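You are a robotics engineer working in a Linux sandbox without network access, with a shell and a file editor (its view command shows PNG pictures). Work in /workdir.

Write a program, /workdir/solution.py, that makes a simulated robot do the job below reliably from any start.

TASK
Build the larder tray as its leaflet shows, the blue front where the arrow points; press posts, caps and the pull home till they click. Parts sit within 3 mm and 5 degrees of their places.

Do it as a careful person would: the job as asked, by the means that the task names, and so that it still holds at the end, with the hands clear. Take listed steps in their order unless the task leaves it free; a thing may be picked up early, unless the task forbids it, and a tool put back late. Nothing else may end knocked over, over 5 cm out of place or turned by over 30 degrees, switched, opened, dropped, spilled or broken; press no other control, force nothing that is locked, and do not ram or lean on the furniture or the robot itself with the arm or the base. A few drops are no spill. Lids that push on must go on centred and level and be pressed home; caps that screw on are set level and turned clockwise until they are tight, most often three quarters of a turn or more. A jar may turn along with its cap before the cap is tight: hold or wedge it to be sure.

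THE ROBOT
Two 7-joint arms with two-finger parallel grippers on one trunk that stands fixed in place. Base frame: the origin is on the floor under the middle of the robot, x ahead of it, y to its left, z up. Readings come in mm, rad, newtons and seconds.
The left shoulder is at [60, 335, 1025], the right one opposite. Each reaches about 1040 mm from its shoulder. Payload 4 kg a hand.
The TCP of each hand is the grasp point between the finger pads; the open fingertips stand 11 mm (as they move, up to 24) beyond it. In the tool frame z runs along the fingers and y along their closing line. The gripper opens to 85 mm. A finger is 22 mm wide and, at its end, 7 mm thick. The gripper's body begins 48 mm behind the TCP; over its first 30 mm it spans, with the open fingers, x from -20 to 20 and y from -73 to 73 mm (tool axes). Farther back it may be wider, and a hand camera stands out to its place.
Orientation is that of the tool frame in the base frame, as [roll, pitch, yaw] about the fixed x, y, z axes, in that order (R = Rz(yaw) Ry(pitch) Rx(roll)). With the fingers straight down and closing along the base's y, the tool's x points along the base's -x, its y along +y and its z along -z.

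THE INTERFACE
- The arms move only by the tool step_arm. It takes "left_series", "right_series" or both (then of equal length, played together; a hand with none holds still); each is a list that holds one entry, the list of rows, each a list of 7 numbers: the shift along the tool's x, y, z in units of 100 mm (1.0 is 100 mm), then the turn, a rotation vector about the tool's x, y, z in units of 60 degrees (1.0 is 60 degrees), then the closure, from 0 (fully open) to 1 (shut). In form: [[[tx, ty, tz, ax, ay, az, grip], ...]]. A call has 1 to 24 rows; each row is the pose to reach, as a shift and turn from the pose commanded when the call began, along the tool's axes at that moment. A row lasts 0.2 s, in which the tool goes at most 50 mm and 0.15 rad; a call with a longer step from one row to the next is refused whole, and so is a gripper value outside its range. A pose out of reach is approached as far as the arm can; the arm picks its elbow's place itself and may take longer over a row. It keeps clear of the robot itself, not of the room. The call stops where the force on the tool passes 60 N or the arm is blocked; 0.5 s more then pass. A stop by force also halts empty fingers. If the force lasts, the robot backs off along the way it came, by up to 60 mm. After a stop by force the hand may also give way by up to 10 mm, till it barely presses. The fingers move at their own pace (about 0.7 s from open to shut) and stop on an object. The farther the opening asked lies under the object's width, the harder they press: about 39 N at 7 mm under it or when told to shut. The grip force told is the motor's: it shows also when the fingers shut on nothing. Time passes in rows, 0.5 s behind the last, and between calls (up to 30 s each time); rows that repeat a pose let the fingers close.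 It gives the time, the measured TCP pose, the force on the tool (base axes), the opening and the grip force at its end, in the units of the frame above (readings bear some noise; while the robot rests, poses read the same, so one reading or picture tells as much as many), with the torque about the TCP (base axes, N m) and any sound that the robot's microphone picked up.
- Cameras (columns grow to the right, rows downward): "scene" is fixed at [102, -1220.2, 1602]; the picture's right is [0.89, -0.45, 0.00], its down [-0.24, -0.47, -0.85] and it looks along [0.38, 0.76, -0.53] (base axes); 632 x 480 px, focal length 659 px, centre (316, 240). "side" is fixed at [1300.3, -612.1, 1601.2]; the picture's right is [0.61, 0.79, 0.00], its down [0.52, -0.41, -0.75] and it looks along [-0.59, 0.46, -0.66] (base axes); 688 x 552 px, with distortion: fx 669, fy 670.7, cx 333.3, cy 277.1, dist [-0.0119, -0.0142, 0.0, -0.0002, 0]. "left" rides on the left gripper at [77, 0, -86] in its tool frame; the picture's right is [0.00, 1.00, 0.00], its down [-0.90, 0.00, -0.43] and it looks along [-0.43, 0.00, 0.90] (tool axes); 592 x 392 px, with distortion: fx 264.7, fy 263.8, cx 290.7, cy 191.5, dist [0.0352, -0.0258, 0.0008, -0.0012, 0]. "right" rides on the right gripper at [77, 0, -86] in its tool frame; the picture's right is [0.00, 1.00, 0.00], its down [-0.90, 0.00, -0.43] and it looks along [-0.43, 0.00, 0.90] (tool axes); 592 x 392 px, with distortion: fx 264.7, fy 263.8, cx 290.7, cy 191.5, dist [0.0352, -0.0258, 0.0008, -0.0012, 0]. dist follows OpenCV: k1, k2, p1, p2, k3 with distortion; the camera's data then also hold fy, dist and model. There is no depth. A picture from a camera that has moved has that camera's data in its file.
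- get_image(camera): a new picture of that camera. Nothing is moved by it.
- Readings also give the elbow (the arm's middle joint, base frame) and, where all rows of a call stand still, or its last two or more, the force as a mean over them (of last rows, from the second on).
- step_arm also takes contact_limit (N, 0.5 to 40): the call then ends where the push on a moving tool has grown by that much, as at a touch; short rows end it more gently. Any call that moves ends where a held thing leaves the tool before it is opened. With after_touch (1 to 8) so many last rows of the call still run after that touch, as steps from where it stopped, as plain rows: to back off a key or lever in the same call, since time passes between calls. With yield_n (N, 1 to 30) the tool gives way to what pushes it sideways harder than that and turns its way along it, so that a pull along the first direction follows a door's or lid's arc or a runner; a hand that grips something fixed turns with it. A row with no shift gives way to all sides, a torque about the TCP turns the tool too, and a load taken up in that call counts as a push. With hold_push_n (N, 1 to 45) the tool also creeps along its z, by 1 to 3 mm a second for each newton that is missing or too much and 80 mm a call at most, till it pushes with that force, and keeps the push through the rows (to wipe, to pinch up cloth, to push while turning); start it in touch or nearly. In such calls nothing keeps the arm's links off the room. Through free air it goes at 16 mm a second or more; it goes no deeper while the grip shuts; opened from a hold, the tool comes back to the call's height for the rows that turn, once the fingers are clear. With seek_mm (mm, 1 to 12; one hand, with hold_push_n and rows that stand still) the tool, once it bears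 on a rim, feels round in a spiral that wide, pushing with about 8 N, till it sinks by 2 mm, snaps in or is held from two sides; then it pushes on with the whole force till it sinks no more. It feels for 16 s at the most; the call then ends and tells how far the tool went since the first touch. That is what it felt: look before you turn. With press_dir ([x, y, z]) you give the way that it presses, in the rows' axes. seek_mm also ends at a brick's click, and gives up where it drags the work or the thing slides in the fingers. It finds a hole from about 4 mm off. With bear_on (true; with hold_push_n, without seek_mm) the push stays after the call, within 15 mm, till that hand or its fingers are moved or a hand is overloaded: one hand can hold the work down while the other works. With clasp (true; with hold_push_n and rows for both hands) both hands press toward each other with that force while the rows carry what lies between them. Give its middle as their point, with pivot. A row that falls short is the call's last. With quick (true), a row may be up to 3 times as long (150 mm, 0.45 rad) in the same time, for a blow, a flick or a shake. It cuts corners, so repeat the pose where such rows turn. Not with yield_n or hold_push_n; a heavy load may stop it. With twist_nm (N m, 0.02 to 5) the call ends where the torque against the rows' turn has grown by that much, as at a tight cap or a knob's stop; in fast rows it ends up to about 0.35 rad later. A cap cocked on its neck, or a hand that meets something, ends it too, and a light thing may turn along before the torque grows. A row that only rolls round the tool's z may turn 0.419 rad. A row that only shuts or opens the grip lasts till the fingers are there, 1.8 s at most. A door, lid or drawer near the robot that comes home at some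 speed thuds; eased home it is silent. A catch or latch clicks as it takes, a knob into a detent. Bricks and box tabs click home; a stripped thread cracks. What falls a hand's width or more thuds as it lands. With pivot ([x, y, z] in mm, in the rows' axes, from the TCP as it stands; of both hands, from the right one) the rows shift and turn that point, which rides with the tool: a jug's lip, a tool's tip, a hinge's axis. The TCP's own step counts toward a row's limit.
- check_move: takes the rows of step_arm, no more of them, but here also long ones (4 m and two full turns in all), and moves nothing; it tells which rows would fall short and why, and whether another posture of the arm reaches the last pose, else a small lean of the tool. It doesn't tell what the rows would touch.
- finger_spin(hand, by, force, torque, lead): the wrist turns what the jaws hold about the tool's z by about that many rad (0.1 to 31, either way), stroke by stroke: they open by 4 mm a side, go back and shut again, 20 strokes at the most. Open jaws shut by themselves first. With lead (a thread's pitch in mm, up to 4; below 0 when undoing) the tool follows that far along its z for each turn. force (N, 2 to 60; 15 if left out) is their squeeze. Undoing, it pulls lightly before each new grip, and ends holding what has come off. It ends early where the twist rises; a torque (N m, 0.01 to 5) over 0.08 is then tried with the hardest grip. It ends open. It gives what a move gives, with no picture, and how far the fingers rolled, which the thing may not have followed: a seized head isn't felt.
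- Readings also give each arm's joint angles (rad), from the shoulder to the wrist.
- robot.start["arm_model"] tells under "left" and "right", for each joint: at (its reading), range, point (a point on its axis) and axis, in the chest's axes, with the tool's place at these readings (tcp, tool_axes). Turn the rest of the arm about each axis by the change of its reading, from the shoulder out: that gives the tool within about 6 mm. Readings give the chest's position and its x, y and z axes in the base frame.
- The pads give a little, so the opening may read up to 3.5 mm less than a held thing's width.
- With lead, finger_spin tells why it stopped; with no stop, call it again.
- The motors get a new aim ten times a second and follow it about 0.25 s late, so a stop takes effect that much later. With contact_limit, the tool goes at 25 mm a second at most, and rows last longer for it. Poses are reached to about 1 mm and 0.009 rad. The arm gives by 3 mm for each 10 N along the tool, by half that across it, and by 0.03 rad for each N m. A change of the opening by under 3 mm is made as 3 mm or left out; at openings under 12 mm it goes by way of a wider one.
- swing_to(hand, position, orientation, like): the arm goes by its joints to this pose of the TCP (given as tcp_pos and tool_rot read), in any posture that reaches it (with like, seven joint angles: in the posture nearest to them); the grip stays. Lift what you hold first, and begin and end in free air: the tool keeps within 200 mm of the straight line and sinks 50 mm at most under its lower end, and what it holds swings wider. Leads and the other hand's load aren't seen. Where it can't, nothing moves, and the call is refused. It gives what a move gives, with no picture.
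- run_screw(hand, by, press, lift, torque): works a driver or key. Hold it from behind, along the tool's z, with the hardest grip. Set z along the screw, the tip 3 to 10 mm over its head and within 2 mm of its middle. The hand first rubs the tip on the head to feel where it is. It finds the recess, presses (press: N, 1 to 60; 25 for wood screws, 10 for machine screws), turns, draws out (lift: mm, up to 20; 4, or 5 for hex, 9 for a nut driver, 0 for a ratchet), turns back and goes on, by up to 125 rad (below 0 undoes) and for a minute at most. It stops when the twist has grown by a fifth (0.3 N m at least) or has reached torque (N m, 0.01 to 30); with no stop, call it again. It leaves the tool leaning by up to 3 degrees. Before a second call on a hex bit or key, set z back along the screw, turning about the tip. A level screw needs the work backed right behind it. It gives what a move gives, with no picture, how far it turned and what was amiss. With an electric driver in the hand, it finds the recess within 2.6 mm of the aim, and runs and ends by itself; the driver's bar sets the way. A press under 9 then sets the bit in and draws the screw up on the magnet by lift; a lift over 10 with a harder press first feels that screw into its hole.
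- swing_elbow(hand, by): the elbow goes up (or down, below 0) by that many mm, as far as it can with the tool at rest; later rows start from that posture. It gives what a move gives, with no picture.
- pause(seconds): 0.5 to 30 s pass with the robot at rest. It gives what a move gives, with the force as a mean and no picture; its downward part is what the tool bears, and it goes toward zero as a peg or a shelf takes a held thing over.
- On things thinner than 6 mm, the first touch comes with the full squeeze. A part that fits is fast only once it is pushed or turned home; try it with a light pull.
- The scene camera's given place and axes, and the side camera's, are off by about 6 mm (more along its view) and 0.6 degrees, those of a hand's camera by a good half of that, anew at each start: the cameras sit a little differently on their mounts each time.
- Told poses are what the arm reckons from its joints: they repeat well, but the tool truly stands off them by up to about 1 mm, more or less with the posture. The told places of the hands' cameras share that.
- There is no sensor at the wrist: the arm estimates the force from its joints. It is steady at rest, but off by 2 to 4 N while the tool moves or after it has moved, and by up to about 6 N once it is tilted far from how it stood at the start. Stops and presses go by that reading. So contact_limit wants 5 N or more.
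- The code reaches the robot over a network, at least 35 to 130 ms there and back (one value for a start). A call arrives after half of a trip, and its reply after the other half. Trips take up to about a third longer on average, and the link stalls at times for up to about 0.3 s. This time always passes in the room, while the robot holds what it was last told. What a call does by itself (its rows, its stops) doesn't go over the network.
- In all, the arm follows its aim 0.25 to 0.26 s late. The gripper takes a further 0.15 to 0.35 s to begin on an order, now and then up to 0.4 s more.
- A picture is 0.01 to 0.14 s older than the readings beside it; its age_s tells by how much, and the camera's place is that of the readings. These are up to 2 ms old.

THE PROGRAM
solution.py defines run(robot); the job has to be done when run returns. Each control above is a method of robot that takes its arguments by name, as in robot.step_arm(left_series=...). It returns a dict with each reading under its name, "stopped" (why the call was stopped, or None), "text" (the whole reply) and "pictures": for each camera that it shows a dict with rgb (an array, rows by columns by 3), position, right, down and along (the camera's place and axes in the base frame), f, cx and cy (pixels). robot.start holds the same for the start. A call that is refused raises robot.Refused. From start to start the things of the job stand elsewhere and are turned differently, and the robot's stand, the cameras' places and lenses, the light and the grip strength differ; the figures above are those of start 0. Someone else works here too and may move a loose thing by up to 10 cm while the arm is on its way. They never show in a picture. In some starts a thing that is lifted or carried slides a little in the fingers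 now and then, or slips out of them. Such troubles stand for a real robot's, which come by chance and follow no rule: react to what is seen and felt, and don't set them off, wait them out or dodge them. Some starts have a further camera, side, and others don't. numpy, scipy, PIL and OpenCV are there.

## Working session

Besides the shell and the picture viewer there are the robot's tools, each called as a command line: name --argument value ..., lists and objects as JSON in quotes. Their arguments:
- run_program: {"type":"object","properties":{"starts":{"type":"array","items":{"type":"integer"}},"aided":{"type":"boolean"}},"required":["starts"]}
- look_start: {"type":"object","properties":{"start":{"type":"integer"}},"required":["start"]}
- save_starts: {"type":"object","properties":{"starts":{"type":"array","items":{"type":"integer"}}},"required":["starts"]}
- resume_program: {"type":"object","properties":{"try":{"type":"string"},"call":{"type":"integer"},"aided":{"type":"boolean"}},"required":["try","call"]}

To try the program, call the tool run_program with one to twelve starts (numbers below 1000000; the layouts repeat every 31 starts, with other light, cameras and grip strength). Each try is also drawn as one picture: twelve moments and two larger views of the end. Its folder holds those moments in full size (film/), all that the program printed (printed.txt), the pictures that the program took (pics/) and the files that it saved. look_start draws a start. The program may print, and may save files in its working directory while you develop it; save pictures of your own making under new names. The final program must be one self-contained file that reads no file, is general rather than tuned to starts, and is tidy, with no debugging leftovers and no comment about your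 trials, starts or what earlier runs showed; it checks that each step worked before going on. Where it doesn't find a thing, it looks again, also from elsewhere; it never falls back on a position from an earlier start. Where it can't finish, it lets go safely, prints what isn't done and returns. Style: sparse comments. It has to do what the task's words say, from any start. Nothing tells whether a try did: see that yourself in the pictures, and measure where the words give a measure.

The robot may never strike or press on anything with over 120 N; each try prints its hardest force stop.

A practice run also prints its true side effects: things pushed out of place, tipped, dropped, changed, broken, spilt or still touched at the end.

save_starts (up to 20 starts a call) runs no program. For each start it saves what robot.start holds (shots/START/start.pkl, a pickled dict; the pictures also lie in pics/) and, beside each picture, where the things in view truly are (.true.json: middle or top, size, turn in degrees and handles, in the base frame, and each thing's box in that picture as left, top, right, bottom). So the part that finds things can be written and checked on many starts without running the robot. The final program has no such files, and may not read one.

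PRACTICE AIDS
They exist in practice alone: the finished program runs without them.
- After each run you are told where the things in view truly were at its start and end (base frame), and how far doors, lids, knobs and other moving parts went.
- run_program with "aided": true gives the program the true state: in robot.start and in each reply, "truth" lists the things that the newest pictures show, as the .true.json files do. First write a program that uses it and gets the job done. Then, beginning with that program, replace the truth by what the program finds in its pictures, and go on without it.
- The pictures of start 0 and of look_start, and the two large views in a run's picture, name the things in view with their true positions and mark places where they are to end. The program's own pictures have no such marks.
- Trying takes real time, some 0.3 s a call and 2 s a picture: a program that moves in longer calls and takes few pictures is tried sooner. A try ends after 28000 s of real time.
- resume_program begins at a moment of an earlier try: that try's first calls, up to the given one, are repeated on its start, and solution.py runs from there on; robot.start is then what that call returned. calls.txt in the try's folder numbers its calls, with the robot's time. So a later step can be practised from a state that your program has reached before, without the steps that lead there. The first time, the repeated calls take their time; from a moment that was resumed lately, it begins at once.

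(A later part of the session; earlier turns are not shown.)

resume_program --try "027_start1007" --call 289 --aided true

```text
start 1007: the program ran to its end; ended at 601 s after 137 calls; force stops 0; side effects: wp cross1 is still touched; picture: runs/029_start1007/film.png
truly, at the start (base frame, mm): side pane middle [695.0, 440.0, 785.0], turned 0.0 degrees; gallery rail middle [695.0, 285.0, 770.0], turned 0.0 degrees; side pane middle [695.0, 390.0, 785.0], turned 0.0 degrees; gallery rail middle [695.0, 237.0, 770.0], turned 0.0 degrees; front panel middle [763.0, -398.0, 803.0], turned -90.0 degrees; back panel middle [763.0, -346.0, 803.0], turned -90.0 degrees; long divider middle [695.0, 338.0, 781.0], turned 0.0 degrees; cross divider middle [763.0, -294.0, 781.0], turned -90.0 degrees; cross divider middle [763.0, -242.0, 781.0], turned -90.0 degrees; corner post middle [625.0, -221.0, 811.0], turned -90.0 degrees; post cap middle [526.0, -62.0, 756.0], turned -63.0 degrees; corner post middle [625.0, -277.0, 811.0], turned -90.0 degrees; post cap middle [564.0, -185.0, 758.0], turned 170.0 degrees; corner post middle [625.0, -333.0, 811.0], turned -90.0 degrees; post cap middle [554.0, -274.0, 758.0], turned 4.0 degrees; corner post middle [625.0, -389.0, 811.0], turned -90.0 degrees
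truly, at the end (base frame, mm): side pane middle [695.0, 440.0, 785.0], turned 0.0 degrees; gallery rail middle [695.0, 285.0, 770.0], turned 0.0 degrees; side pane middle [695.0, 390.0, 785.0], turned 0.0 degrees; gallery rail middle [695.0, 237.0, 770.0], turned 0.0 degrees; front panel middle [763.0, -398.0, 803.0], turned -90.0 degrees; back panel middle [763.0, -346.0, 803.0], turned -90.0 degrees; long divider middle [714.0, 19.0, 788.0], turned -90.0 degrees; cross divider middle [763.0, -294.0, 781.0], turned -90.0 degrees; cross divider middle [602.0, -123.0, 964.0], turned -5.0 degrees; corner post middle [804.0, 170.0, 814.0], turned -1.0 degrees; post cap middle [518.0, -62.0, 753.0], turned -71.0 degrees; corner post middle [805.0, -130.0, 814.0], turned -179.0 degrees; post cap middle [564.0, -185.0, 758.0], turned 170.0 degrees; corner post middle [624.0, 169.0, 814.0], turned -90.0 degrees; post cap middle [554.0, -274.0, 758.0], turned 4.0 degrees; corner post middle [625.0, -131.0, 814.0], turned -90.0 degrees
Setback: resumed after a setback
  settle[311] cross divider 1 True shares [0.78 0.9  0.89 0.79] odds 0.79 at [   0. -145.   49.] up [-0.41  0.78  0.47] gap -1.3 moved 1 true[ 0.34 -0.69  1.09] yaw -147.0 tilt 62
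Setback: cross divider 1 does not go in
  handed[414] to right w 6 cost 5 goal False
Setback: the wrist could not carry cross divider 1 from there
halted
end 426 439
```

```bash
cd /workdir; ls; ls runs | tail -8; wc -l w/src/*.py; cat runs/029_start1007/log.txt | tail -60; ls runs/029_start1007
```

```text
__pycache__
pics
runs
shots
solution.py
start0
w
024_start123
025_start102
026_start102
027_start1003
027_start1007
027_start1013
028_start0
029_start1007
  296 w/src/a_geo.py
  374 w/src/b_vis.py
  209 w/src/c_arm.py
  833 w/src/d_job.py
  169 w/src/z_dev.py
 1881 total
  setback at call 289
resumed after a setback mount < persist < build < build < run < run < <module>
== setback call 289 t=405.6 real=0 robot=0
  guess[302] [   0. -145.   49.] [7987.  648. 9717.]
  guess[311] [  -0. -146.   49.] [14637.   897. 18074.]
  settle[311] cross divider 1 True shares [0.78 0.9  0.89 0.79] odds 0.79 at [   0. -145.   49.] up [-0.41  0.78  0.47] gap -1.3 moved 1 true[ 0.34 -0.69  1.09] yaw -147.0 tilt 62
== cross divider 1 call 311 t=432.8 real=44 robot=27
  plan cross divider 1: left cost 29/10 w 6/15 roll 0 dir [ 0.09 -0.93 -0.34] patch [-30.   0.  13.] strain [-7. 64. 20.] (0s)
  fit[317] t=451 cross divider 1 q=0.80/0.79 moved[-0.11 -0.08  0.08 -0.03 -0.11 -0.31]  true[ 0.16 -0.72  1.04] yaw -147.0 tilt 62
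  fit[329] t=470 cross divider 1 q=0.96/0.92 moved[-1.4  -1.83 -1.15 -1.38  0.11  0.  ] seat[-2.19 -1.93 63.31 -1.4   0.07 -0.24] true[ 0.11 -1.39  1.39] yaw -90.0 tilt 0
  fit[332] t=472 cross divider 1 q=0.93/0.91 moved[ 0.02  0.02  0.15  0.08 -0.09 -0.18] seat[ 0.32  0.12 63.65  0.11  0.15 -0.29] true[-0.39 -1.08  1.04] yaw -90.0 tilt 1
  fit[337] t=477 cross divider 1 q=0.91/0.91 moved[-0.03 -0.08 -0.26 -0.19 -0.01  0.11] seat[-0.18 -0.25 44.6  -0.46 -0.09  0.19] true[ 0.18 -1.18  1.09] yaw -90.0 tilt 1
  fit[341] t=481 cross divider 1 q=0.92/0.93 moved[ 0.03  0.31  0.08  0.25 -0.08 -0.05] seat[-0.29 -0.14 23.97  0.39  0.06  0.11] true[-0.03 -1.32  0.72] yaw -90.0 tilt 2
  fit[346] t=486 cross divider 1 q=0.92/0.93 moved[ 0.12 -0.09  0.12  0.2   0.07 -0.07] seat[-0.25 -0.02 23.85  0.21  0.02 -0.14] true[ 0.07 -1.07  0.85] yaw -90.0 tilt 1
  fit[349] t=492 cross divider 1 q=0.90/0.94 moved[-0.42  0.16 -0.04  0.05  0.08 -0.  ] seat[-0.98 -0.07 23.71  0.1   0.09 -0.1 ] true[ 0.29 -0.98  0.98] yaw -90.0 tilt 1
  fit[354] t=496 cross divider 1 q=0.93/0.90 moved[ 0.08  0.28  0.14  0.05 -0.16  0.12] seat[ 0.14  0.09 24.1   0.15 -0.18  0.03] true[-0.75 -0.73  1.59] yaw -90.0 tilt 1
  fit[357] t=502 cross divider 1 q=0.90/0.92 moved[ 0.55 -0.11 -0.07 -0.04 -0.   -0.02] seat[-0.93  0.02 23.8   0.    0.33 -0.19] true[-0.54 -0.77  0.9 ] yaw -90.0 tilt 1
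  fit[362] t=507 cross divider 1 q=0.87/0.97 moved[-0.28 -0.3   0.11 -0.03  0.05 -0.04] seat[-1.55 -0.07 23.66 -0.03  0.26 -0.12] true[-0.04 -0.9   1.03] yaw -90.0 tilt 1
  fit[365] t=513 cross divider 1 q=0.93/0.96 moved[-0.14  0.05 -0.1   0.05  0.02 -0.09] seat[-0.75 -0.15 23.74  0.03 -0.12 -0.09] true[-0.49 -0.92  0.95] yaw -90.0 tilt 1
  fit[370] t=517 cross divider 1 q=0.83/0.94 moved[-0.1   0.11 -0.05 -0.01 -0.01  0.12] seat[-0.05 -0.09 23.94  0.02 -0.24 -0.08] true[ 0.16 -0.86  1.75] yaw -90.0 tilt 1
  fit[373] t=523 cross divider 1 q=0.91/0.96 moved[ 0.15  0.01 -0.02 -0.1  -0.11 -0.02] seat[ 0.05 -0.22 23.84 -0.2   0.05  0.32] true[-0.62 -0.76  0.86] yaw -89.0 tilt 1
  fit[378] t=528 cross divider 1 q=0.90/0.94 moved[ 0.19  0.05  0.09  0.13 -0.07 -0.01] seat[-0.52 -0.09 23.79  0.32  0.05 -0.19] true[-0.19 -0.82  0.9 ] yaw -90.0 tilt 1
  fit[381] t=534 cross divider 1 q=0.91/0.96 moved[-0.15  0.13 -0.07  0.01  0.1   0.01] seat[-0.81 -0.1  23.73  0.05  0.38 -0.23] true[-0.31 -0.64  0.97] yaw -90.0 tilt 1
  fit[386] t=539 cross divider 1 q=0.89/0.94 moved[-0.13 -0.08  0.21  0.08 -0.04  0.04] seat[-0.24  0.01 23.99  0.14 -0.24 -0.19] true[-0.09 -0.66  1.7 ] yaw -90.0 tilt 1
  fit[389] t=545 cross divider 1 q=0.89/0.95 moved[ 0.23 -0.07 -0.08 -0.1  -0.06 -0.14] seat[-1.33 -0.04 23.69  0.04  0.21 -0.1 ] true[ 0.07 -0.69  1.01] yaw -90.0 tilt 1
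  fit[394] t=549 cross divider 1 q=0.91/0.93 moved[ 0.09  0.26 -0.02 -0.06 -0.03  0.17] seat[-0.81 -0.07 23.72 -0.02  0.06 -0.04] true[-0.5  -0.66  0.97] yaw -90.0 tilt 1
  fit[397] t=555 cross divider 1 q=0.93/0.96 moved[ 0.03  0.   -0.06 -0.09  0.02 -0.07] seat[-1.3  -0.03 23.66  0.22  0.08  0.09] true[ 0.14 -0.57  1.03] yaw -90.0 tilt 1
  setback at call 397
cross divider 1 does not go in place < place < bring < mount < mount < persist < build
== setback call 397 t=555.3 real=360 robot=332
== hand-over call 398 t=558.0 real=366 robot=338
  fit[407] t=573 cross divider 1 q=0.81/0.86 moved[ 0.37  0.65 -0.02  1.2  -1.25  0.01]  true[ 0.07 -0.13  1.09] yaw -11.0 tilt 29
  handed[414] to right w 6 cost 5 goal False
== hand-over call 414 t=584.1 real=411 robot=380
  fit[423] t=596 cross divider 1 q=0.79/0.95 moved[ 0.6  -0.55 -0.51  0.16  0.3  -0.1 ]  true[0.2  0.6  2.23] yaw -5.0 tilt 12
   [424] check: left hand would fall short: row 10, 11, 12 (row 10: the arm would meet the other arm; short by 12.0 mm and 0.07 rad; no clear posture reaches the last pose from here; it does with the tool turned by [0.0, -0.524, 0.0] rad about the base axes)
  setback at call 426
the wrist could not carry cross divider 1 from there check_wrist < hand_over < hand_over < bring < put_back < recover < recover
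== setback call 426 t=600.8 real=439 robot=407
halted
end 426 439
calls.txt
f0311.pkl
film
film.png
log.txt
moves.txt
p0296.pkl
p0299.pkl
p0302.pkl
p0305.pkl
p0308.pkl
p0311.pkl
p0317.pkl
p0328.pkl
p0329.pkl
p0331.pkl
p0332.pkl
p0336.pkl
p0337.pkl
p0340.pkl
p0341.pkl
p0345.pkl
p0346.pkl
p0348.pkl
p0349.pkl
p0353.pkl
p0354.pkl
p0356.pkl
p0357.pkl
p0361.pkl
p0362.pkl
p0364.pkl
p0365.pkl
p0369.pkl
p0370.pkl
p0372.pkl
p0373.pkl
p0377.pkl
p0378.pkl
p0380.pkl
p0381.pkl
p0385.pkl
p0386.pkl
p0388.pkl
p0389.pkl
p0393.pkl
p0394.pkl
p0396.pkl
p0397.pkl
p0406.pkl
p0407.pkl
p0422.pkl
p0423.pkl
pics
printed.txt
s0289.pkl
s0311.pkl
s0397.pkl
s0398.pkl
s0414.pkl
s0426.pkl
solution.py
v0311_settle.jpg
v0317_crossdivider1.jpg
v0329_crossdivider1.jpg
v0332_crossdivider1.jpg
v0337_crossdivider1.jpg
v0341_crossdivider1.jpg
v0346_crossdivider1.jpg
v0349_crossdivider1.jpg
v0354_crossdivider1.jpg
v0357_crossdivider1.jpg
v0362_crossdivider1.jpg
v0365_crossdivider1.jpg
v0370_crossdivider1.jpg
v0373_crossdivider1.jpg
v0378_crossdivider1.jpg
v0381_crossdivider1.jpg
v0386_crossdivider1.jpg
v0389_crossdivider1.jpg
v0394_crossdivider1.jpg
v0397_crossdivider1.jpg
v0407_crossdivider1.jpg
v0423_crossdivider1.jpg
```

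```bash
cd /workdir; cat w/src/a_geo.py
```

```text
"""Builds the larder tray with two arms, guided by the hand cameras.

Lengths are mm, poses are 4x4 matrices. The kit's frame lies in the middle of the base plate's top,
with y along the arrow. A box is the affine image of the cube [-1, 1]^3.
"""
import copy
import functools
import itertools
import math
import re
from dataclasses import dataclass, replace

import cv2
import numpy as np
from scipy.spatial.transform import Rotation

inv, norm = np.linalg.inv, np.linalg.norm
DEG = math.pi / 180
X, Y, Z = 0, 1, 2
SIGNS = (1, -1)
CUBE = np.array(list(itertools.product(SIGNS, repeat=3)), float)
CUBE_EDGES = np.array([(a, b) for a, b in itertools.combinations(CUBE, 2) if abs(a - b).sum() == 2])


class Setback(Exception):
    """A step did not go as planned."""


# ---------------------------------------------------------------- geometry

def at(x=0.0, y=0.0, z=0.0):
    pose = np.eye(4)
    pose[:3, 3] = x, y, z
    return pose


def turn(axis, degrees):
    pose, i, j = np.eye(4), (axis + 1) % 3, (axis + 2) % 3
    pose[i, i] = pose[j, j] = math.cos(degrees * DEG)
    pose[j, i] = math.sin(degrees * DEG)
    pose[i, j] = -pose[j, i]
    return pose


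def rigid(twist):
    twist = np.array(twist, float)
    pose = np.tile(np.eye(4), twist.shape[:-1] + (1, 1))
    pose[..., :3, :3] = Rotation.from_rotvec(twist[..., 3:]).as_matrix()
    pose[..., :3, 3] = twist[..., :3]
    return pose


def between(a, b):
    """Shift and rotation vector from pose a to pose b, in a's axes."""
    step = inv(a) @ b
    return np.r_[step[:3, 3], Rotation.from_matrix(step[:3, :3]).as_rotvec()]


def apart(a, b):
    step = between(a, b)
    return norm(step[:3]), norm(step[3:]) / DEG


def steps(a, b, mm, degrees):
    distance, angle = apart(a, b)
    count = max(1, math.ceil(distance / mm), math.ceil(angle / degrees))
    return list(a @ rigid(np.outer(np.arange(1, count + 1) / count, between(a, b))))


def about(frame, motion):
    return frame @ motion @ inv(frame)


def apply(pose, points):
    return np.asarray(points, float) @ pose[:3, :3].T + pose[:3, 3]


def unit(vector):
    return np.divide(vector, norm(vector))


def heading(pose):
    return math.atan2(pose[1, 0], pose[0, 0]) / DEG


def lean(pitch, yaw=0.0):
    """Tool pointing down and, by pitch, towards the bearing yaw, with its camera on top."""
    return turn(Z, yaw) @ turn(Y, -pitch) @ turn(X, 180)


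def spread(*values):
    """Three distances and three angles in degrees, as the spread of a twist."""
    return np.array(values, float) * [1, 1, 1, DEG, DEG, DEG]


def boxes(*limits):
    """Boxes from (x0, x1, y0, y1, z0, z1)."""
    spans = np.array(limits, float).reshape(-1, 3, 2)
    return np.array([at(*s.mean(1)) @ np.diag([*abs(s[:, 1] - s[:, 0]) / 2, 1]) for s in spans])


def beam(a, b, half_width, half_depth):
    """Box from a to b; its width lies as nearly along x as it can."""
    a, b = np.array(a, float), np.array(b, float)
    depth = np.cross(b - a, [1, 0, 1e-6])
    width = np.cross(depth, b - a)
    box = at(*(a + b) / 2)
    box[:3, :3] = np.c_[width / norm(width) * half_width, depth / norm(depth) * half_depth, (b - a) / 2]
    return box[None]


def gap(these, those, far=40.0):
    """Least clearance between two sets of boxes, by separating axes; negative where they overlap."""
    offset = those[None, :, :3, 3] - these[:, None, :3, 3]
    extent = abs(these[:, None, :3, :3]).sum(3) + abs(those[None, :, :3, :3]).sum(3)
    i, j = np.nonzero((abs(offset) - extent).max(2) < far)
    if not len(i):
        return far
    a, b = these[i, :3, :3].transpose(0, 2, 1), those[j, :3, :3].transpose(0, 2, 1)
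    axes = np.concatenate([a, b, np.cross(a[:, :, None], b[:, None]).reshape(-1, 9, 3)], 1)
    axes /= np.maximum(norm(axes, axis=2, keepdims=True), 1e-9)
    widths = abs(axes @ np.concatenate([a, b], 1).transpose(0, 2, 1)).sum(2)
    gaps = np.where(widths > 1e-3, abs(axes @ offset[i, j, :, None])[..., 0] - widths, -np.inf)
    return min(far, gaps.max(1).min())


def entry(eye, points, solids, margin):
    """Share of the way from the eye to each point at which it first meets a box, grown by the margin."""
    result = np.full(np.shape(points)[:-1], np.inf)
    for box, back in zip(solids, inv(solids)):
        size = 1 + margin / norm(box[:3, :3], axis=0)
        start = apply(back, eye)
        ray = apply(back, points) - start
        ray[abs(ray) < 1e-9] = 1e-9
        t0, t1 = (-size - start) / ray, (size - start) / ray
        enter, leave = np.minimum(t0, t1).max(-1), np.maximum(t0, t1).min(-1)
        result = np.where((enter < leave) & (leave > 0), np.minimum(result, enter), result)
    return result


def hidden(eye, points, solids, margin):
    return entry(eye, points, solids, margin) < 1


def within(points, solids):
    return np.any([abs(apply(back, points)).max(-1) < 1 for back in inv(solids)], 0)


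def along(segments, spacing):
    """Points on line segments, and their directions."""
    points, directions = [], []
    for a, b in np.array(segments, float):
        length = norm(b - a)
        count = int(max(0, length - 3) / min(spacing, max(2, length / 12))) + 1
        share = 0.5 + (np.arange(count) - (count - 1) / 2) * max(0, length - 3) / max(1, count - 1) / length
        points += list(a + np.outer(share, b - a))
        directions += [(b - a) / length] * count
    return np.array(points), np.array(directions)


def outer_edges(solids, spacing):
    """Points on the convex edges of a union of boxes, and their directions."""
    points, directions = along([edge for box in solids for edge in apply(box, CUBE_EDGES)], spacing)
    convex = within(points[:, None] + 0.05 * CUBE, solids).sum(1) == 2
    return points[convex], directions[convex]


# ---------------------------------------------------------------- the kit

BOARD_TOP, TABLE_TOP = -16, -28
TABLE = np.array([(-222, -594), (210, 594)])    # its free part

# Colours as warmth and greenness, which TINTS takes from the logarithms of red, green and blue; then brightness.
TINTS = np.array([(0.62, 0.16, -0.78), (-0.78, 1.4, -0.62), (1 / 3, 1 / 3, 1 / 3)])
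WOOD, GREY, ORANGE, GREEN, BLUE, BRASS = (0.16, 0), (0, 0), (0.41, 0.05), (-0.11, 0.17), (-0.24, 0.02), (0.54, 0.22)


@dataclass(eq=False)
class Kind:
    solids: np.ndarray
    edges: tuple = None
    top: float = 0        # height of the edge or face that is gripped
    thick: float = 6      # between the jaws
    depths: tuple = ()    # how far the fingers may reach below the top
    offsets: tuple = (0,)
    pitches: range = range(10, 65, 5)
    rolls: tuple = (0,)   # of the hand against the part that its holder allows
    turns: tuple = (0, 180)    # about its height, and
    tumbles: tuple = (0,)      # about its length, after which it looks the same
    gates: tuple = ()     # heights over its seat at which it enters something
    holder: tuple = ()    # the same for its holder
    play: float = 0       # across its last gate, if it may go in leaning
    button: tuple = ()    # where it is pressed home
    bright: bool = False  # its edges run with the brighter side on their right

    def __post_init__(self):
        self.edges = self.edges or outer_edges(self.solids, 5)
        corners = np.concatenate([apply(box, CUBE) for box in self.solids])
        self.low, self.high = corners.min(0), corners.max(0)
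        self.corners = np.where(CUBE > 0, self.high, self.low)
        self.middle, self.half = (self.high + self.low) / 2, (self.high - self.low) / 2

    def turned(self, axis, degrees):
        return about(at(*self.middle), turn(axis, degrees))


def base_outline():
    def square(x, y, half):
        return [(x - half, y - half), (x - half, y + half), (x + half, y + half), (x + half, y - half)]
    g, arm, end = 3.45, 86.5, 146.5
    grooves = [(-g, -end), (-g, -50 - g), (-arm, -50 - g), (-arm, -50 + g), (-g, -50 + g),
               (-g, 50 - g), (-arm, 50 - g), (-arm, 50 + g), (-g, 50 + g), (-g, end)]
    loops = [[(105, -165), (105, 165), (-105, 165), (-105, -165)],
             grooves + [(-x, -y) for x, y in grooves],
             [(-50.3, 81), (-50.3, 107.8), (-59.1, 107.8), (-45, 128.8), (-30.9, 107.8), (-39.7, 107.8), (-39.7, 81)]]
    loops += [square(90 * i, 150 * j, 7.15) for i in SIGNS for j in SIGNS]
    return along([[(*loop[k - 1], 0), (*loop[k], 0)] for loop in loops for k in range(len(loop))], 4)


def plate(length, height, slots=(), solid=(0, 0), **more):
    """A 6 mm plate; at its slots only the heights within solid remain."""
    cuts = [-length / 2] + [x + side for x in slots for side in (-3.7, 3.7)] + [length / 2]
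    pieces = [(a, b, -3, 3, *(solid if k % 2 else (0, height))) for k, (a, b) in enumerate(zip(cuts, cuts[1:]))]
    return Kind(boxes(*pieces), top=height, depths=(26, 20, 15, 12), offsets=(0, -12, 12, -22, 22, -30, 30),
                rolls=(0, -1.5, 1.5), holder=(14,), **more)


BASE = Kind(boxes((-105, 105, -165, 165, BOARD_TOP, 0)), base_outline(), bright=True)
POST = Kind(boxes((-6.7, 6.7, -6.7, 6.7, -10, 0), (-7, 7, -7, 7, 0, 96), (-4, 4, -4, 4, 96, 103),
                  *[(inner * i, 13 * i, inner * j, 13 * j, *heights) for i in SIGNS for j in SIGNS
                    for inner, heights in ((3.9, (0, 80)), (7, (80, 96)))]),
            top=96, thick=26, depths=(37,), turns=(0, 90, 180, 270), gates=(10,), holder=(10,), button=(0, 0, 103))
LONG = plate(292, 50, (-50, 50), (0, 25), gates=(5,))
CROSS = plate(172, 50, (0,), (25, 50), gates=(50, 25, 5))
PANE = plate(284, 58, tumbles=(0, 180), gates=(96, 80), play=2.2)
PANEL = plate(164, 94, tumbles=(0, 180), gates=(96, 80))
RAIL = Kind(boxes((-142, 142, -6, 6, 0, 12)), top=12, thick=12, depths=(19, 16, 10), offsets=(0, -12, 12, -22, 22),
            rolls=(0, -8, 8), tumbles=(0, 90, 180, 270), gates=(16,), play=1.6)
CAP = Kind(boxes((-13.1, 13.1, -13.1, 13.1, 0, 12)), top=12, thick=27, depths=(10, 7), offsets=(0, -4, 4),
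           pitches=range(-60, 61, 10), rolls=(0, -8, 8), turns=(0, 90, 180, 270), gates=(7,), button=(0, 0, 12))
CAP_FLIP = CAP.turned(X, 180)
PULL = Kind(boxes((-14.8, 14.8, -28, 28, 0, 2.5), (-14.8, -12.4, -28, 28, -10, 0), (-5.6, -3.2, -28, 28, -10, 0),
                  (12.4, 14.8, -28, 28, -7, 0)),
            top=2.5, thick=56, depths=(16, 13, 10), offsets=(0, -4, 4, -8, 8, -12, 12), turns=(0,),
            gates=(10,), holder=(10,), button=(-8, 0, 2.5))

# name, kind, colour, place in its holder, place in the tray; in the leaflet's order
LEAFLET = [
    *[(f'post {k + 1}', POST, GREY, at(-90, -241 - 56 * k, -3), at(x, y))
      for k, (x, y) in enumerate([(90, 150), (90, -150), (-90, 150), (-90, -150)])],
    ('long divider', LONG, ORANGE, at(-20, 318, -12), at(0, 0, -5) @ turn(Z, 90)),
    ('cross divider 1', CROSS, ORANGE, at(48, -262, -12), at(0, -50, -5)),
    ('cross divider 2', CROSS, ORANGE, at(48, -314, -12), at(0, 50, -5)),
    ('side pane 1', PANE, GREEN, at(-20, 370, -12), at(90) @ turn(Z, 90)),
    ('side pane 2', PANE, GREEN, at(-20, 420, -12), at(-90) @ turn(Z, 90)),
    ('back panel', PANEL, GREY, at(48, -366, -12), at(0, -150)),
    ('front panel', PANEL, BLUE, at(48, -418, -12), at(0, 150)),
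    ('rail 1', RAIL, GREY, at(-20, 265, -4), at(90, 0, 80) @ turn(Z, 90)),
    ('rail 2', RAIL, GREY, at(-20, 217, -4), at(-90, 0, 80) @ turn(Z, 90)),
    *[(f'cap {k + 1}', CAP, GREY, None, at(x, y, 96))
      for k, (x, y) in enumerate([(90, 150), (90, -150), (-90, 150), (-90, -150)])],
    ('pull', PULL, BRASS, at(44, -206, 8) @ turn(Z, 90), at(0, 159, 94) @ turn(Z, 90)),
]

BOARD = (-183, 143, -447, 447, TABLE_TOP, BOARD_TOP)
FIXTURES = Kind(boxes(
    (-260, 500, -900, 900, -70, TABLE_TOP), BOARD,
    (215, 480, -330, 330, TABLE_TOP, 250),    # the leaflet on its stand
    (-108, -72, -431, -219, BOARD_TOP, -3), (9, 79, -218, -212, BOARD_TOP, 8),
    *[(x - 6, x + 6, 201, 282, BOARD_TOP, -4) for x in (-105, 65)],
    *[(home[0, 3] + 0.6 * i * kind.high[X] - 9, home[0, 3] + 0.6 * i * kind.high[X] + 9,
       home[1, 3] + 3.5 * j, home[1, 3] + 13.5 * j, BOARD_TOP, 2)
      for _, kind, _, home, _ in LEAFLET if kind.thick == 6 for i in SIGNS for j in SIGNS],
    *[(x * i, 117 * i, y * j, 178 * j, BOARD_TOP, -5) for i in SIGNS for j in SIGNS for x, y in ((74, 168), (107, 138))],
), edges=((), ()))


@dataclass(eq=False)
class Thing:
    name: str
    kind: Kind
    colour: tuple = GREY
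    home: np.ndarray = None    # in its holder, and
    seat: np.ndarray = None    # in the tray, both in the kit's frame
    pose: np.ndarray = None
    done: bool = False

    @property
    def solids(self):
        return self.pose @ self.kind.solids

    @property
    def centre(self):
        return apply(self.pose, self.kind.middle)
```

```bash
cd /workdir; cat w/src/b_vis.py
```

```text
# ---------------------------------------------------------------- vision

CAMERA = at(77, 0, -86) @ turn(Y, -25.5) @ turn(Z, 90)
VIEW_SPREAD = spread(0.4, 0.4, 0.4, 0.06, 0.06, 0.06)
EYE_SPREAD = np.r_[spread(4, 4, 4, 0.6, 0.6, 0.6), 0.006, 0.7, 0.7]
EDGE_NOISE = 0.7


class View:
    """A hand camera's picture. The arm's eye corrects its mount and lens, error this one pose."""

    def __init__(self, arm, picture, hands):
        self.arm, self.lens, self.hands = arm, picture, hands
        self.image = np.asarray(picture['rgb'], np.float32)
        self.told = at(*picture['position'])
        axes = np.array([picture['right'], picture['down'], picture['along']], float).T
        self.told[:3, :3] = Rotation.from_matrix(axes).as_matrix()
        self.error = np.zeros(6)

    def imagined(self, tool, hands):
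        other = copy.copy(self)
        other.told, other.hands = tool @ CAMERA, hands
        return other

    @property
    def pose(self):
        return self.told @ rigid(self.error) @ rigid(self.arm.eye[:6])

    def project(self, points):
        local = apply(inv(self.pose), points)
        depth = np.maximum(local[..., 2], 0.6 * np.hypot(local[..., 0], local[..., 1]) + 1e-3)
        x, y = local[..., 0] / depth, local[..., 1] / depth
        k1, k2, p1, p2, k3 = self.lens.get('dist', np.zeros(5))
        r2 = x * x + y * y
        radial = 1 + r2 * (k1 + r2 * (k2 + r2 * k3))
        u = (x * radial + 2 * p1 * x * y + p2 * (r2 + 2 * x * x)) * self.lens['f']
        v = (y * radial + 2 * p2 * x * y + p1 * (r2 + 2 * y * y)) * self.lens.get('fy', self.lens['f'])
        return np.stack([u, v], -1) * (1 + self.arm.eye[6]) + self.arm.eye[7:] + [self.lens['cx'], self.lens['cy']]

    def inside(self, points):
        pixels = self.project(points)
        return ((pixels > 4) & (pixels < np.array(self.image.shape[1::-1]) - 5)).all(-1)

    def sees(self, points, solids):
        eye = self.pose[:3, 3]
        return self.inside(points) & ~hidden(eye, points, self.hands, 2) & ~hidden(eye, points, solids, 0.7)

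    def sample(self, pixels, image=None, smooth=cv2.INTER_LINEAR):
        grid = pixels.reshape(len(pixels), -1, 2).astype(np.float32)
        values = cv2.remap(self.image if image is None else image, grid, None, smooth)
        return values.reshape(pixels.shape[:-1] + (-1,))

    def colour(self, points):
        return self.sample(self.project(points))

    def normals(self, points, directions):
        tangent = self.project(points + 0.1 * directions) - self.project(points)
        return np.stack([tangent[..., 1], -tangent[..., 0]], -1) / (norm(tangent, axis=-1, keepdims=True) + 1e-9)

    def pulls(self, points, normals):
        """Pixels that each edge moves along its normal for a millimetre along x, y and z."""
        pixels = self.project(points)
        return np.stack([((self.project(points + 0.01 * e) - pixels) * normals).sum(1) * 100 for e in np.eye(3)], 1)

    def visible(self, thing, solids):
        """The thing's edge points that this picture shows, and their directions, in its own frame."""
        points, directions = thing.kind.edges
        world = apply(thing.pose, points)
        shown = self.sees(world, solids) & ~hidden(self.pose[:3, 3], world, thing.solids, -0.02)
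        rays = apply(inv(thing.pose), self.pose[:3, 3]) - points
        shown &= abs((rays * directions).sum(1)) < 0.985 * norm(rays, axis=1)
        return points[shown], directions[shown]

    def find_edges(self, points, normals, radius, signed):
        """Distance along each normal to the likeliest edge, in pixels, and that edge's contrast."""
        span = np.arange(-radius - 1, radius + 1.01, 0.25)
        tangents = normals[:, ::-1] * [-1, 1]
        grid = (self.project(points)[:, None, None] + span[:, None, None] * normals[:, None, None]
                + np.array([-1, 0, 1])[:, None] * tangents[:, None, None])
        profile = self.sample(grid, smooth=cv2.INTER_CUBIC).mean(2)
        change = profile[:, 4:] - profile[:, :-4]
        slope = np.maximum(change.mean(2), 0) if signed else norm(change, axis=2) / math.sqrt(3)
        before, here, after, span = slope[:, :-2], slope[:, 1:-1], slope[:, 2:], span[3:-3]
        score = np.where((here >= before) & (here > after), np.sqrt(here) * np.exp(-(span / radius) ** 2), 0)
        best = np.arange(len(points)), score.argmax(1)
        bend = np.minimum(before[best] - 2 * here[best] + after[best], -1e-6)
        found = score[best] > 0
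        return (span[best[1]] + 0.125 * (before[best] - after[best]) / bend) * found, here[best] * found


def wrench(points, pulls, frame):
    local = pulls @ frame[:3, :3]
    return np.c_[local, np.cross(apply(inv(frame), points), local)]


def adjust(views, groups, solids, radii, calibrate=False):
    """Fits the edges of things in the views and returns the share of each thing's edges that match.

    A group is (things that move as one, a frame, their spread in it); solids(thing) may hide a thing.
    """
    arms = list(dict.fromkeys(view.arm for view in views)) if calibrate else []
    blocks = ([([view], view.error, VIEW_SPREAD) for view in views] + [([arm], arm.eye, EYE_SPREAD) for arm in arms]
              + [(things, np.zeros(6), np.maximum(sigma, 1e-6)) for things, _, sigma in groups])
    ends = np.cumsum([len(value) for _, value, _ in blocks])
    slot = {owner: slice(end - len(value), end) for (owners, value, _), end in zip(blocks, ends) for owner in owners}
    state, sigma = (np.concatenate([block[k] for block in blocks]) for k in (1, 2))
    frames = {thing: frame for things, frame, _ in groups for thing in things}
    first = {thing: thing.pose for thing in frames}
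    for k, radius in enumerate(np.repeat(radii, 2)):
        if k % 6 == 0:
            shown = {(view, thing): view.visible(thing, solids(thing)) for view in views for thing in frames}
        normal, right = np.diag(sigma ** -2), -state / sigma ** 2
        matches = {thing: [] for thing in frames}
        for (view, thing), (points, directions) in shown.items():
            if not len(points):
                continue
            points = apply(thing.pose, points)
            normals = view.normals(points, directions @ thing.pose[:3, :3].T)
            offsets, contrast = view.find_edges(points, normals, radius, thing.kind.bright)
            pulls = view.pulls(points, normals)
            rows = np.zeros((len(points), len(state)))
            rows[:, slot[view]] = -wrench(points, pulls, view.pose)
            rows[:, slot[thing]] = wrench(points, pulls, frames[thing])
            if calibrate:
                zoom = ((view.project(points) - [view.lens['cx'], view.lens['cy']]) * normals).sum(1)
                rows[:, slot[view.arm]] = np.c_[rows[:, slot[view]], zoom, normals]
            weight = contrast ** 2 / (contrast ** 2 + 36) / (1 + (offsets / (radius / 4)) ** 2) / EDGE_NOISE ** 2
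            normal += rows.T @ (rows * weight[:, None])
            right += rows.T @ (offsets * weight)
            matches[thing] += list((abs(offsets) < 0.7) & (contrast > 3))
        state = state + np.linalg.solve(normal, right)
        for view in views:
            view.error = state[slot[view]]
        for arm in arms:
            arm.eye = state[slot[arm]]
        for thing, frame in frames.items():
            thing.pose = about(frame, rigid(state[slot[thing]])) @ first[thing]
    return {thing: sum(hits) / (len(hits) + 5) for thing, hits in matches.items()}


def doubt(views, thing, solids):
    """How far off the thing's corners may be after a fit in these views."""
    normal = np.diag(spread(5, 5, 5, 5, 5, 5) ** -2)
    for view in views:
        points, directions = view.visible(thing, solids)
        points = apply(thing.pose, points)
        rows = wrench(points, view.pulls(points, view.normals(points, directions @ thing.pose[:3, :3].T)), thing.pose)
        normal += rows.T @ rows / EDGE_NOISE ** 2
    rows = wrench(np.repeat(thing.kind.corners, 3, 0), np.tile(np.eye(3), (8, 1)), np.eye(4))
    return math.sqrt(np.trace(rows @ inv(normal) @ rows.T) / 8)


def search(views, thing, solids, frame, sigma, rounds=6):
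    """Moves the thing, within its spread, to where its edges lie best on those of the pictures."""
    rng = np.random.default_rng(0)
    evidence = []
    for view in views:
        points, directions = view.visible(thing, solids)
        if len(points):
            keep = rng.permutation(len(points))[:220]
            points = apply(thing.pose, points[keep])
            normals = view.normals(points, directions[keep] @ thing.pose[:3, :3].T)
            soft = cv2.GaussianBlur(view.image, None, 0.6)
            slopes = [cv2.Sobel(soft, cv2.CV_32F, dx, 1 - dx, scale=0.125) for dx in (1, 0)]
            evidence.append((view, points, normals.astype(np.float32), slopes))
    best = np.zeros(6)
    for k in range(rounds):
        tries = best + rng.normal(size=(600, 6)) * (rng.random((600, 6)) < (0.8, 0.4)[k % 2]) * (1.2, 0.8, 0.3)[k % 3]
        tries[0] = best
        motions = about(frame, rigid(tries * sigma))
        score = -0.4 * (tries ** 2).sum(1)
        for view, points, normals, slopes in evidence:
            pixels = view.project(points @ motions[:, :3, :3].transpose(0, 2, 1) + motions[:, None, :3, 3])
            slope = sum(view.sample(pixels, slopes[c]) * normals[:, c, None] for c in (0, 1))
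            slope = np.maximum(slope.mean(2), 0) if thing.kind.bright else norm(slope, axis=2) / math.sqrt(3)
            score += (slope / (slope + 8)).sum(1)
        best = tries[score.argmax()]
    thing.pose = about(frame, rigid(best * sigma)) @ thing.pose


def plan_view(view, frame, xs, ys):
    """The picture as seen from straight above the frame's xy plane (rows along x), and its points."""
    points = apply(frame, np.stack([*np.meshgrid(xs, ys, indexing='ij'), np.zeros((len(xs), len(ys)))], -1))
    return view.colour(points), points


def blueness(rgb):
    return (rgb[..., 2] - rgb[..., 0]) / (rgb[..., 2] + rgb[..., 0] + 10)


def guess_base(view):
    """Rough pose of the white plate, from its outline and its arrow."""
    best, span = (-1, None), np.arange(-220, 221, 4.0)
    x, y = np.meshgrid(span, span, indexing='ij')
    for height in (738, 768, 798):
        image, points = plan_view(view, at(z=height), np.arange(280, 1150, 4.0), np.arange(-800, 800, 4.0))
        white = image.min(2)
        for yaw in range(-90, 90, 5):
            c, s = math.cos(yaw * DEG), math.sin(yaw * DEG)
            outside = np.maximum(abs(c * x + s * y) - 105, abs(c * y - s * x) - 165)
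            inner, rim = (outside < 0) & (outside > -40), (outside > 0) & (outside < 25)
            score = cv2.filter2D(white, -1, (inner / inner.sum() - rim / rim.sum()).astype(np.float32))
            peak = np.unravel_index(score.argmax(), score.shape)
            if score[peak] > best[0]:
                best = score[peak], at(*points[peak]) @ turn(Z, yaw)
    arrow = [(x, y, 0) for x in range(-65, -24, 4) for y in range(75, 136, 4)]
    return max((best[1], best[1] @ turn(Z, 180)), key=lambda pose: blueness(view.colour(apply(pose, arrow))).std())


def greyness(view, frame):
    """Per pixel: 0 for the colour of the wood, 1 for the grey of the gripper and the caps."""
    tint = blueness(cv2.GaussianBlur(view.image, None, 0.8))
    wood = apply(frame, [(x, y, TABLE_TOP) for x in range(-215, 200, 10) for y in range(-590, 591, 10)])
    warm = np.percentile(view.sample(view.project(wood[view.inside(wood)]), tint), 25)
    grey = max(np.median(tint[-len(tint) // 10:]), warm + 0.12)
    return np.clip((tint - warm) / (grey - warm), 0, 1).astype(np.float32)


def grey_spots(view, frame, solids):
    """Places on the table where the picture shows something grey of about a cap's size."""
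    _, points = plan_view(view, frame @ at(z=TABLE_TOP), *(np.arange(*span, 2.0) for span in TABLE.T))
    rays = view.pose[:3, 3] - points
    points = points + rays / rays[..., Z:] * (BOARD_TOP - TABLE_TOP + 4)
    mask = (view.sample(view.project(points), greyness(view, frame))[..., 0] > 0.55) & view.inside(points)
    mask[mask] = view.sees(points[mask], solids)
    count, labels = cv2.connectedComponents(cv2.morphologyEx(mask.astype(np.uint8), cv2.MORPH_OPEN, np.ones((5, 5))))
    blobs = [points[labels == k] for k in range(1, count)]
    return [blob.mean(0) for blob in blobs if len(blob) > 50 and np.ptp(blob, axis=0).max() < 90]


def guess_cap(views, spot, frame):
    """Pose of a cap-shaped box near the spot that is grey within and whose edges lie on those of the pictures."""
    rng, half, faces = np.random.default_rng(0), CAP.half, CUBE_EDGES.mean(1)
    points = (faces[:, None] + np.linspace(-0.8, 0.8, 5)[:, None] * (CUBE_EDGES[:, :1] - faces[:, None])) * half
    greys = [greyness(view, frame) for view in views]
    poses = at(*spot) @ rigid(np.c_[rng.normal(size=(20000, 3)) * 5, Rotation.random(20000, random_state=0).as_rotvec()])
    for size in np.geomspace(1, 0.06, 14):
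        axes, centres, score = poses[:, :3, :3], poses[:, :3, 3], 0
        for view, grey in zip(views, greys):
            pixels = view.project(np.einsum('nij,epj->nepi', axes, points) + centres[:, None, None])
            middle = view.project(centres[:, None, None])
            shown = (np.einsum('nji,nj->ni', axes, view.pose[:3, 3] - centres)[:, None] * faces > half).any(2)
            tangent = pixels[:, :, -1:] - pixels[:, :, :1]
            length = norm(tangent, axis=-1) + 1e-6
            soft = cv2.GaussianBlur(np.log(view.image.mean(2) + 15), None, 0.6 + 2 * size)
            slope = view.sample(pixels, np.dstack(np.gradient(soft)) * np.float32(1.1 + 2 * size))
            slope = abs(slope[..., 1] * tangent[..., 1] - slope[..., 0] * tangent[..., 0]) / length
            score += ((slope / (slope + 0.04) - 0.3) * length * shown[..., None]).sum((1, 2)) / 1500
            score += np.minimum(view.sample(middle + 0.88 * (pixels - middle), grey), 0.7).mean((1, 2, 3))
        best = poses[np.argsort(-score)[:max(10, int(300 * size))]]
        shake = rigid(rng.normal(size=(3000, 6)) * spread(2.5, 2.5, 2.5, 12, 12, 12) * size)
        poses = np.concatenate([best, best[rng.integers(len(best), size=3000)] @ shake])
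    return poses[0] @ at(z=-half[Z])


def right_way_up(views, pose):
    """The cap's pose or its flipped one, by whether the face that is seen best has the hole."""
    def facing(pair):
        eye = apply(inv(pair[1]), pair[0].pose[:3, 3])
        return eye[Z] / norm(eye)
    view, pose = max(itertools.product(views, (pose, pose @ CAP_FLIP)), key=facing)
    face = view.colour(apply(pose, [[(x, y, CAP.top) for x in range(-7, 8)] for y in range(-7, 8)])).mean(2)
    dark, usual = np.percentile(cv2.blur(face, (2, 2)), (6, 70))
    return pose @ CAP_FLIP if dark < 0.75 * usual else pose


def skin(half, count=60):
    """Points spread over the faces of a box, and their normals, each as long as its share of the area."""
    points, normals, areas = [], [], 4 * half.prod() / half
    for axis, sign in itertools.product((X, Y, Z), SIGNS):
        order = np.arange(max(3, int(count * areas[axis] / areas.sum()))) + 0.5
        face = np.full((len(order), 3), float(sign))
        face[:, [k for k in np.argsort(-half) if k != axis]] = 2 * np.c_[order / len(order), order * 0.618 % 1] - 1
        points += list(face * half)
        normals += [np.eye(3)[axis] * sign * areas[axis] / len(order)] * len(order)
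    return np.array(points), np.array(normals)


def likelihood(colours, usual, scatter):
    return -np.log(scatter).sum() - 3.5 * np.log1p((((colours - usual) / scatter) ** 2).sum(-1) / 4)


class Clues:
    """A picture without its distortion, rated for a lost part: where its colour fits better than the known things'."""
    FOCAL, HALF = 170, np.float32([200, 132])

    def __init__(self, view, part, frame, things):
        self.kind, self.eye, self.back = part.kind, view.pose[:3, 3], inv(view.pose).astype(np.float32)
        u, v = np.meshgrid(*(np.arange(-half, half + 1) / self.FOCAL for half in self.HALF))
        rays = apply(view.pose, np.dstack([u, v, np.ones(u.shape)]))
        colours = np.log(view.sample(view.project(rays), cv2.GaussianBlur(view.image, None, 0.6)) + 8) @ TINTS.T
        depths = np.array([entry(self.eye, rays, thing.solids, 0) for thing in things])
        depth = np.minimum(depths.min(0), 1e4)
        hits = apply(inv(frame), self.eye + (rays - self.eye) * depth[..., None])
        valid = view.inside(rays) & (entry(self.eye, rays, view.hands, 2) > depth)
        valid &= ((hits[..., :2] > TABLE[0]) & (hits[..., :2] < TABLE[1])).all(2)
        wood = valid & (hits[..., Z] < BOARD_TOP + 0.1)
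        light = np.median(colours[wood], 0) - [*WOOD, 0.15]

        def painted(colour):
            return light + [*colour, 0], np.array([0.07, 0.025, 0.5]) + 0.1 * norm(colour)

        def plain(region):
            usual = np.median(colours[region], 0)
            return usual, np.hypot(1.5 * np.median(abs(colours[region] - usual), 0), [0.015, 0.01, 0.15])

        floors = [valid & (abs(hits[..., Z] - level) < 0.1) for level in (TABLE_TOP, BOARD_TOP, 0)]
        floors = [floor for floor in floors if floor.sum() > 2000]
        rest = valid & ~np.any(floors, 0)
        regions = [(floor, plain(floor)) for floor in floors] + [(rest & wood, painted(WOOD))]
        regions += [(rest & ~wood & (own == depth), painted(thing.colour)) for thing, own in zip(things, depths)]
        known = np.full(u.shape, -99.0)
        for region, model in regions:
            near = cv2.dilate(region.astype(np.uint8), np.ones((3, 3))) > 0
            known[near] = np.maximum(known[near], likelihood(colours[near], *model))
        self.odds = valid * np.tanh((likelihood(colours, *painted(part.colour)) - known) / 4)
        self.depth = valid * depth
        down, right = np.gradient(colours * [1, 0.5, 0.5], axis=(0, 1))
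        lines = np.dstack([(right ** 2 - down ** 2).sum(2), 2 * (right * down).sum(2)])    # at twice their angle
        strength = np.sqrt(norm(lines, axis=2, keepdims=True) + 1e-12)
        self.lines = lines / strength / (strength + 0.02)

    def lookup(self, image, points, blur):
        """The blurred image at the points, whether they are in sight, their pixels and their depth."""
        local = points.astype(np.float32) @ self.back[:3, :3].T + self.back[:3, 3]
        depth = np.maximum(local[..., Z], 20)
        pixels = np.clip(local[..., :2] / depth[..., None] * self.FOCAL + self.HALF, 0, 2 * self.HALF)
        values = cv2.remap(cv2.GaussianBlur(image.astype(np.float32), None, blur), pixels, None, cv2.INTER_LINEAR)
        column, row = np.rint(pixels).astype(int).transpose(2, 0, 1)
        return values, depth < self.depth[row, column] + 2 + 2 * blur, pixels, depth

    def rate(self, poses, blur):
        """For a box of the part's size at each pose: the odds within it, the lines round it, and its area."""
        axes, centres, half, faces = poses[:, :3, :3], poses[:, :3, 3], self.kind.half, CUBE_EDGES.mean(1)
        eye = np.einsum('nji,nj->ni', axes, self.eye - centres)
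        points, normals = skin(half)
        odds, shown, _, depth = self.lookup(self.odds, points @ axes.transpose(0, 2, 1) + centres[:, None], blur)
        area = shown * np.maximum(eye @ normals.T - (points * normals).sum(1), 0) * self.FOCAL ** 2 / np.maximum(depth, 120) ** 3
        points = (faces + np.linspace(-0.85, 0.85, 7)[:, None, None] * (CUBE_EDGES[:, 0] - faces)).reshape(-1, 3) * half
        lines, shown, pixels, _ = self.lookup(self.lines, points @ axes.transpose(0, 2, 1) + centres[:, None], blur)
        du, dv = np.tile(pixels[:, -12:] - pixels[:, :12], (7, 1)).transpose(2, 0, 1)
        length = np.hypot(du, dv) + 1e-3
        match = (lines[..., 0] * (dv ** 2 - du ** 2) - 2 * lines[..., 1] * du * dv) / length - 0.1 * length
        shown &= np.tile((eye[:, None] * faces > half).any(2), 7)
        return np.array([(odds * area).sum(1), (match * shown).sum(1) / 7, area.sum(1)])


def guess_part(clues, frame, solids, likely):
    """Pose of the box that best explains the clues without being buried in other things."""
    rng, kind = np.random.default_rng(0), clues[0].kind
    grid = np.stack(np.meshgrid(*(np.arange(*span, 4) for span in TABLE.T), [TABLE_TOP], indexing='ij'), -1)[:, :, 0]
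    fall = entry(apply(frame, [0, 0, 1e5]), apply(frame, grid), solids, 0)
    ground = TABLE_TOP + 1e5 * (1 - np.minimum(fall, 1))
    props, ground = cv2.dilate(ground, np.ones((7, 7))), cv2.erode(ground, np.ones((2, 2)))
    points = apply(frame, rng.uniform([*TABLE[0], TABLE_TOP], [*TABLE[1], 120], (600, 600, 3)))
    odds = sum(np.multiply(*clue.lookup(clue.odds, points, 2)[:2]) for clue in clues)
    anchors = points.reshape(-1, 3)[np.argsort(-odds.ravel())[:1500]].repeat(8, 0)
    poses = rigid(np.c_[anchors, Rotation.random(len(anchors), random_state=0).as_rotvec()])
    poses = poses @ rigid(rng.uniform(-1, 1, (len(poses), 6)) * [*kind.half, 0, 0, 0])
    stride = np.r_[np.maximum(8, kind.half / 5), np.minimum(0.44, 20 / np.sqrt(kind.half @ kind.half - kind.half ** 2))]
    for size in np.geomspace(1, 0.05, 22):
        blur, poses = 0.4 + 2.5 * size, np.concatenate([poses, np.array(likely) @ at(*kind.middle)])
        inside, round_it, _ = sum(clue.rate(poses, blur) for clue in clues)
        local = inv(frame) @ poses
        local = skin(kind.half)[0] @ local[:, :3, :3].transpose(0, 2, 1) + local[:, None, :3, 3]
        i, j = np.clip((local[..., :2] - TABLE[0]) / 4 + 0.5, 0, np.array(ground.shape) - 1).astype(int).transpose(2, 0, 1)
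        buried = np.clip(ground[i, j] - local[..., Z] - 2 * blur, 0, 10).mean(1)
        afloat = np.maximum(0, (local[..., Z] - props[i, j]).min(1) - 3 - 5 * blur)
        score = (inside + 2 * (1 + blur) * round_it) * np.exp(-buried / 2 - afloat / 15)
        best = poses[np.argsort(-score)[:int(250 * size)]]
        shake = rigid(rng.normal(size=(2000, 6)) * (rng.random((2000, 6)) < 0.6) * stride * size)
        poses = np.concatenate([best, best[rng.integers(len(best), size=2000)] @ shake])
    return poses[0] @ at(*-kind.middle)
```

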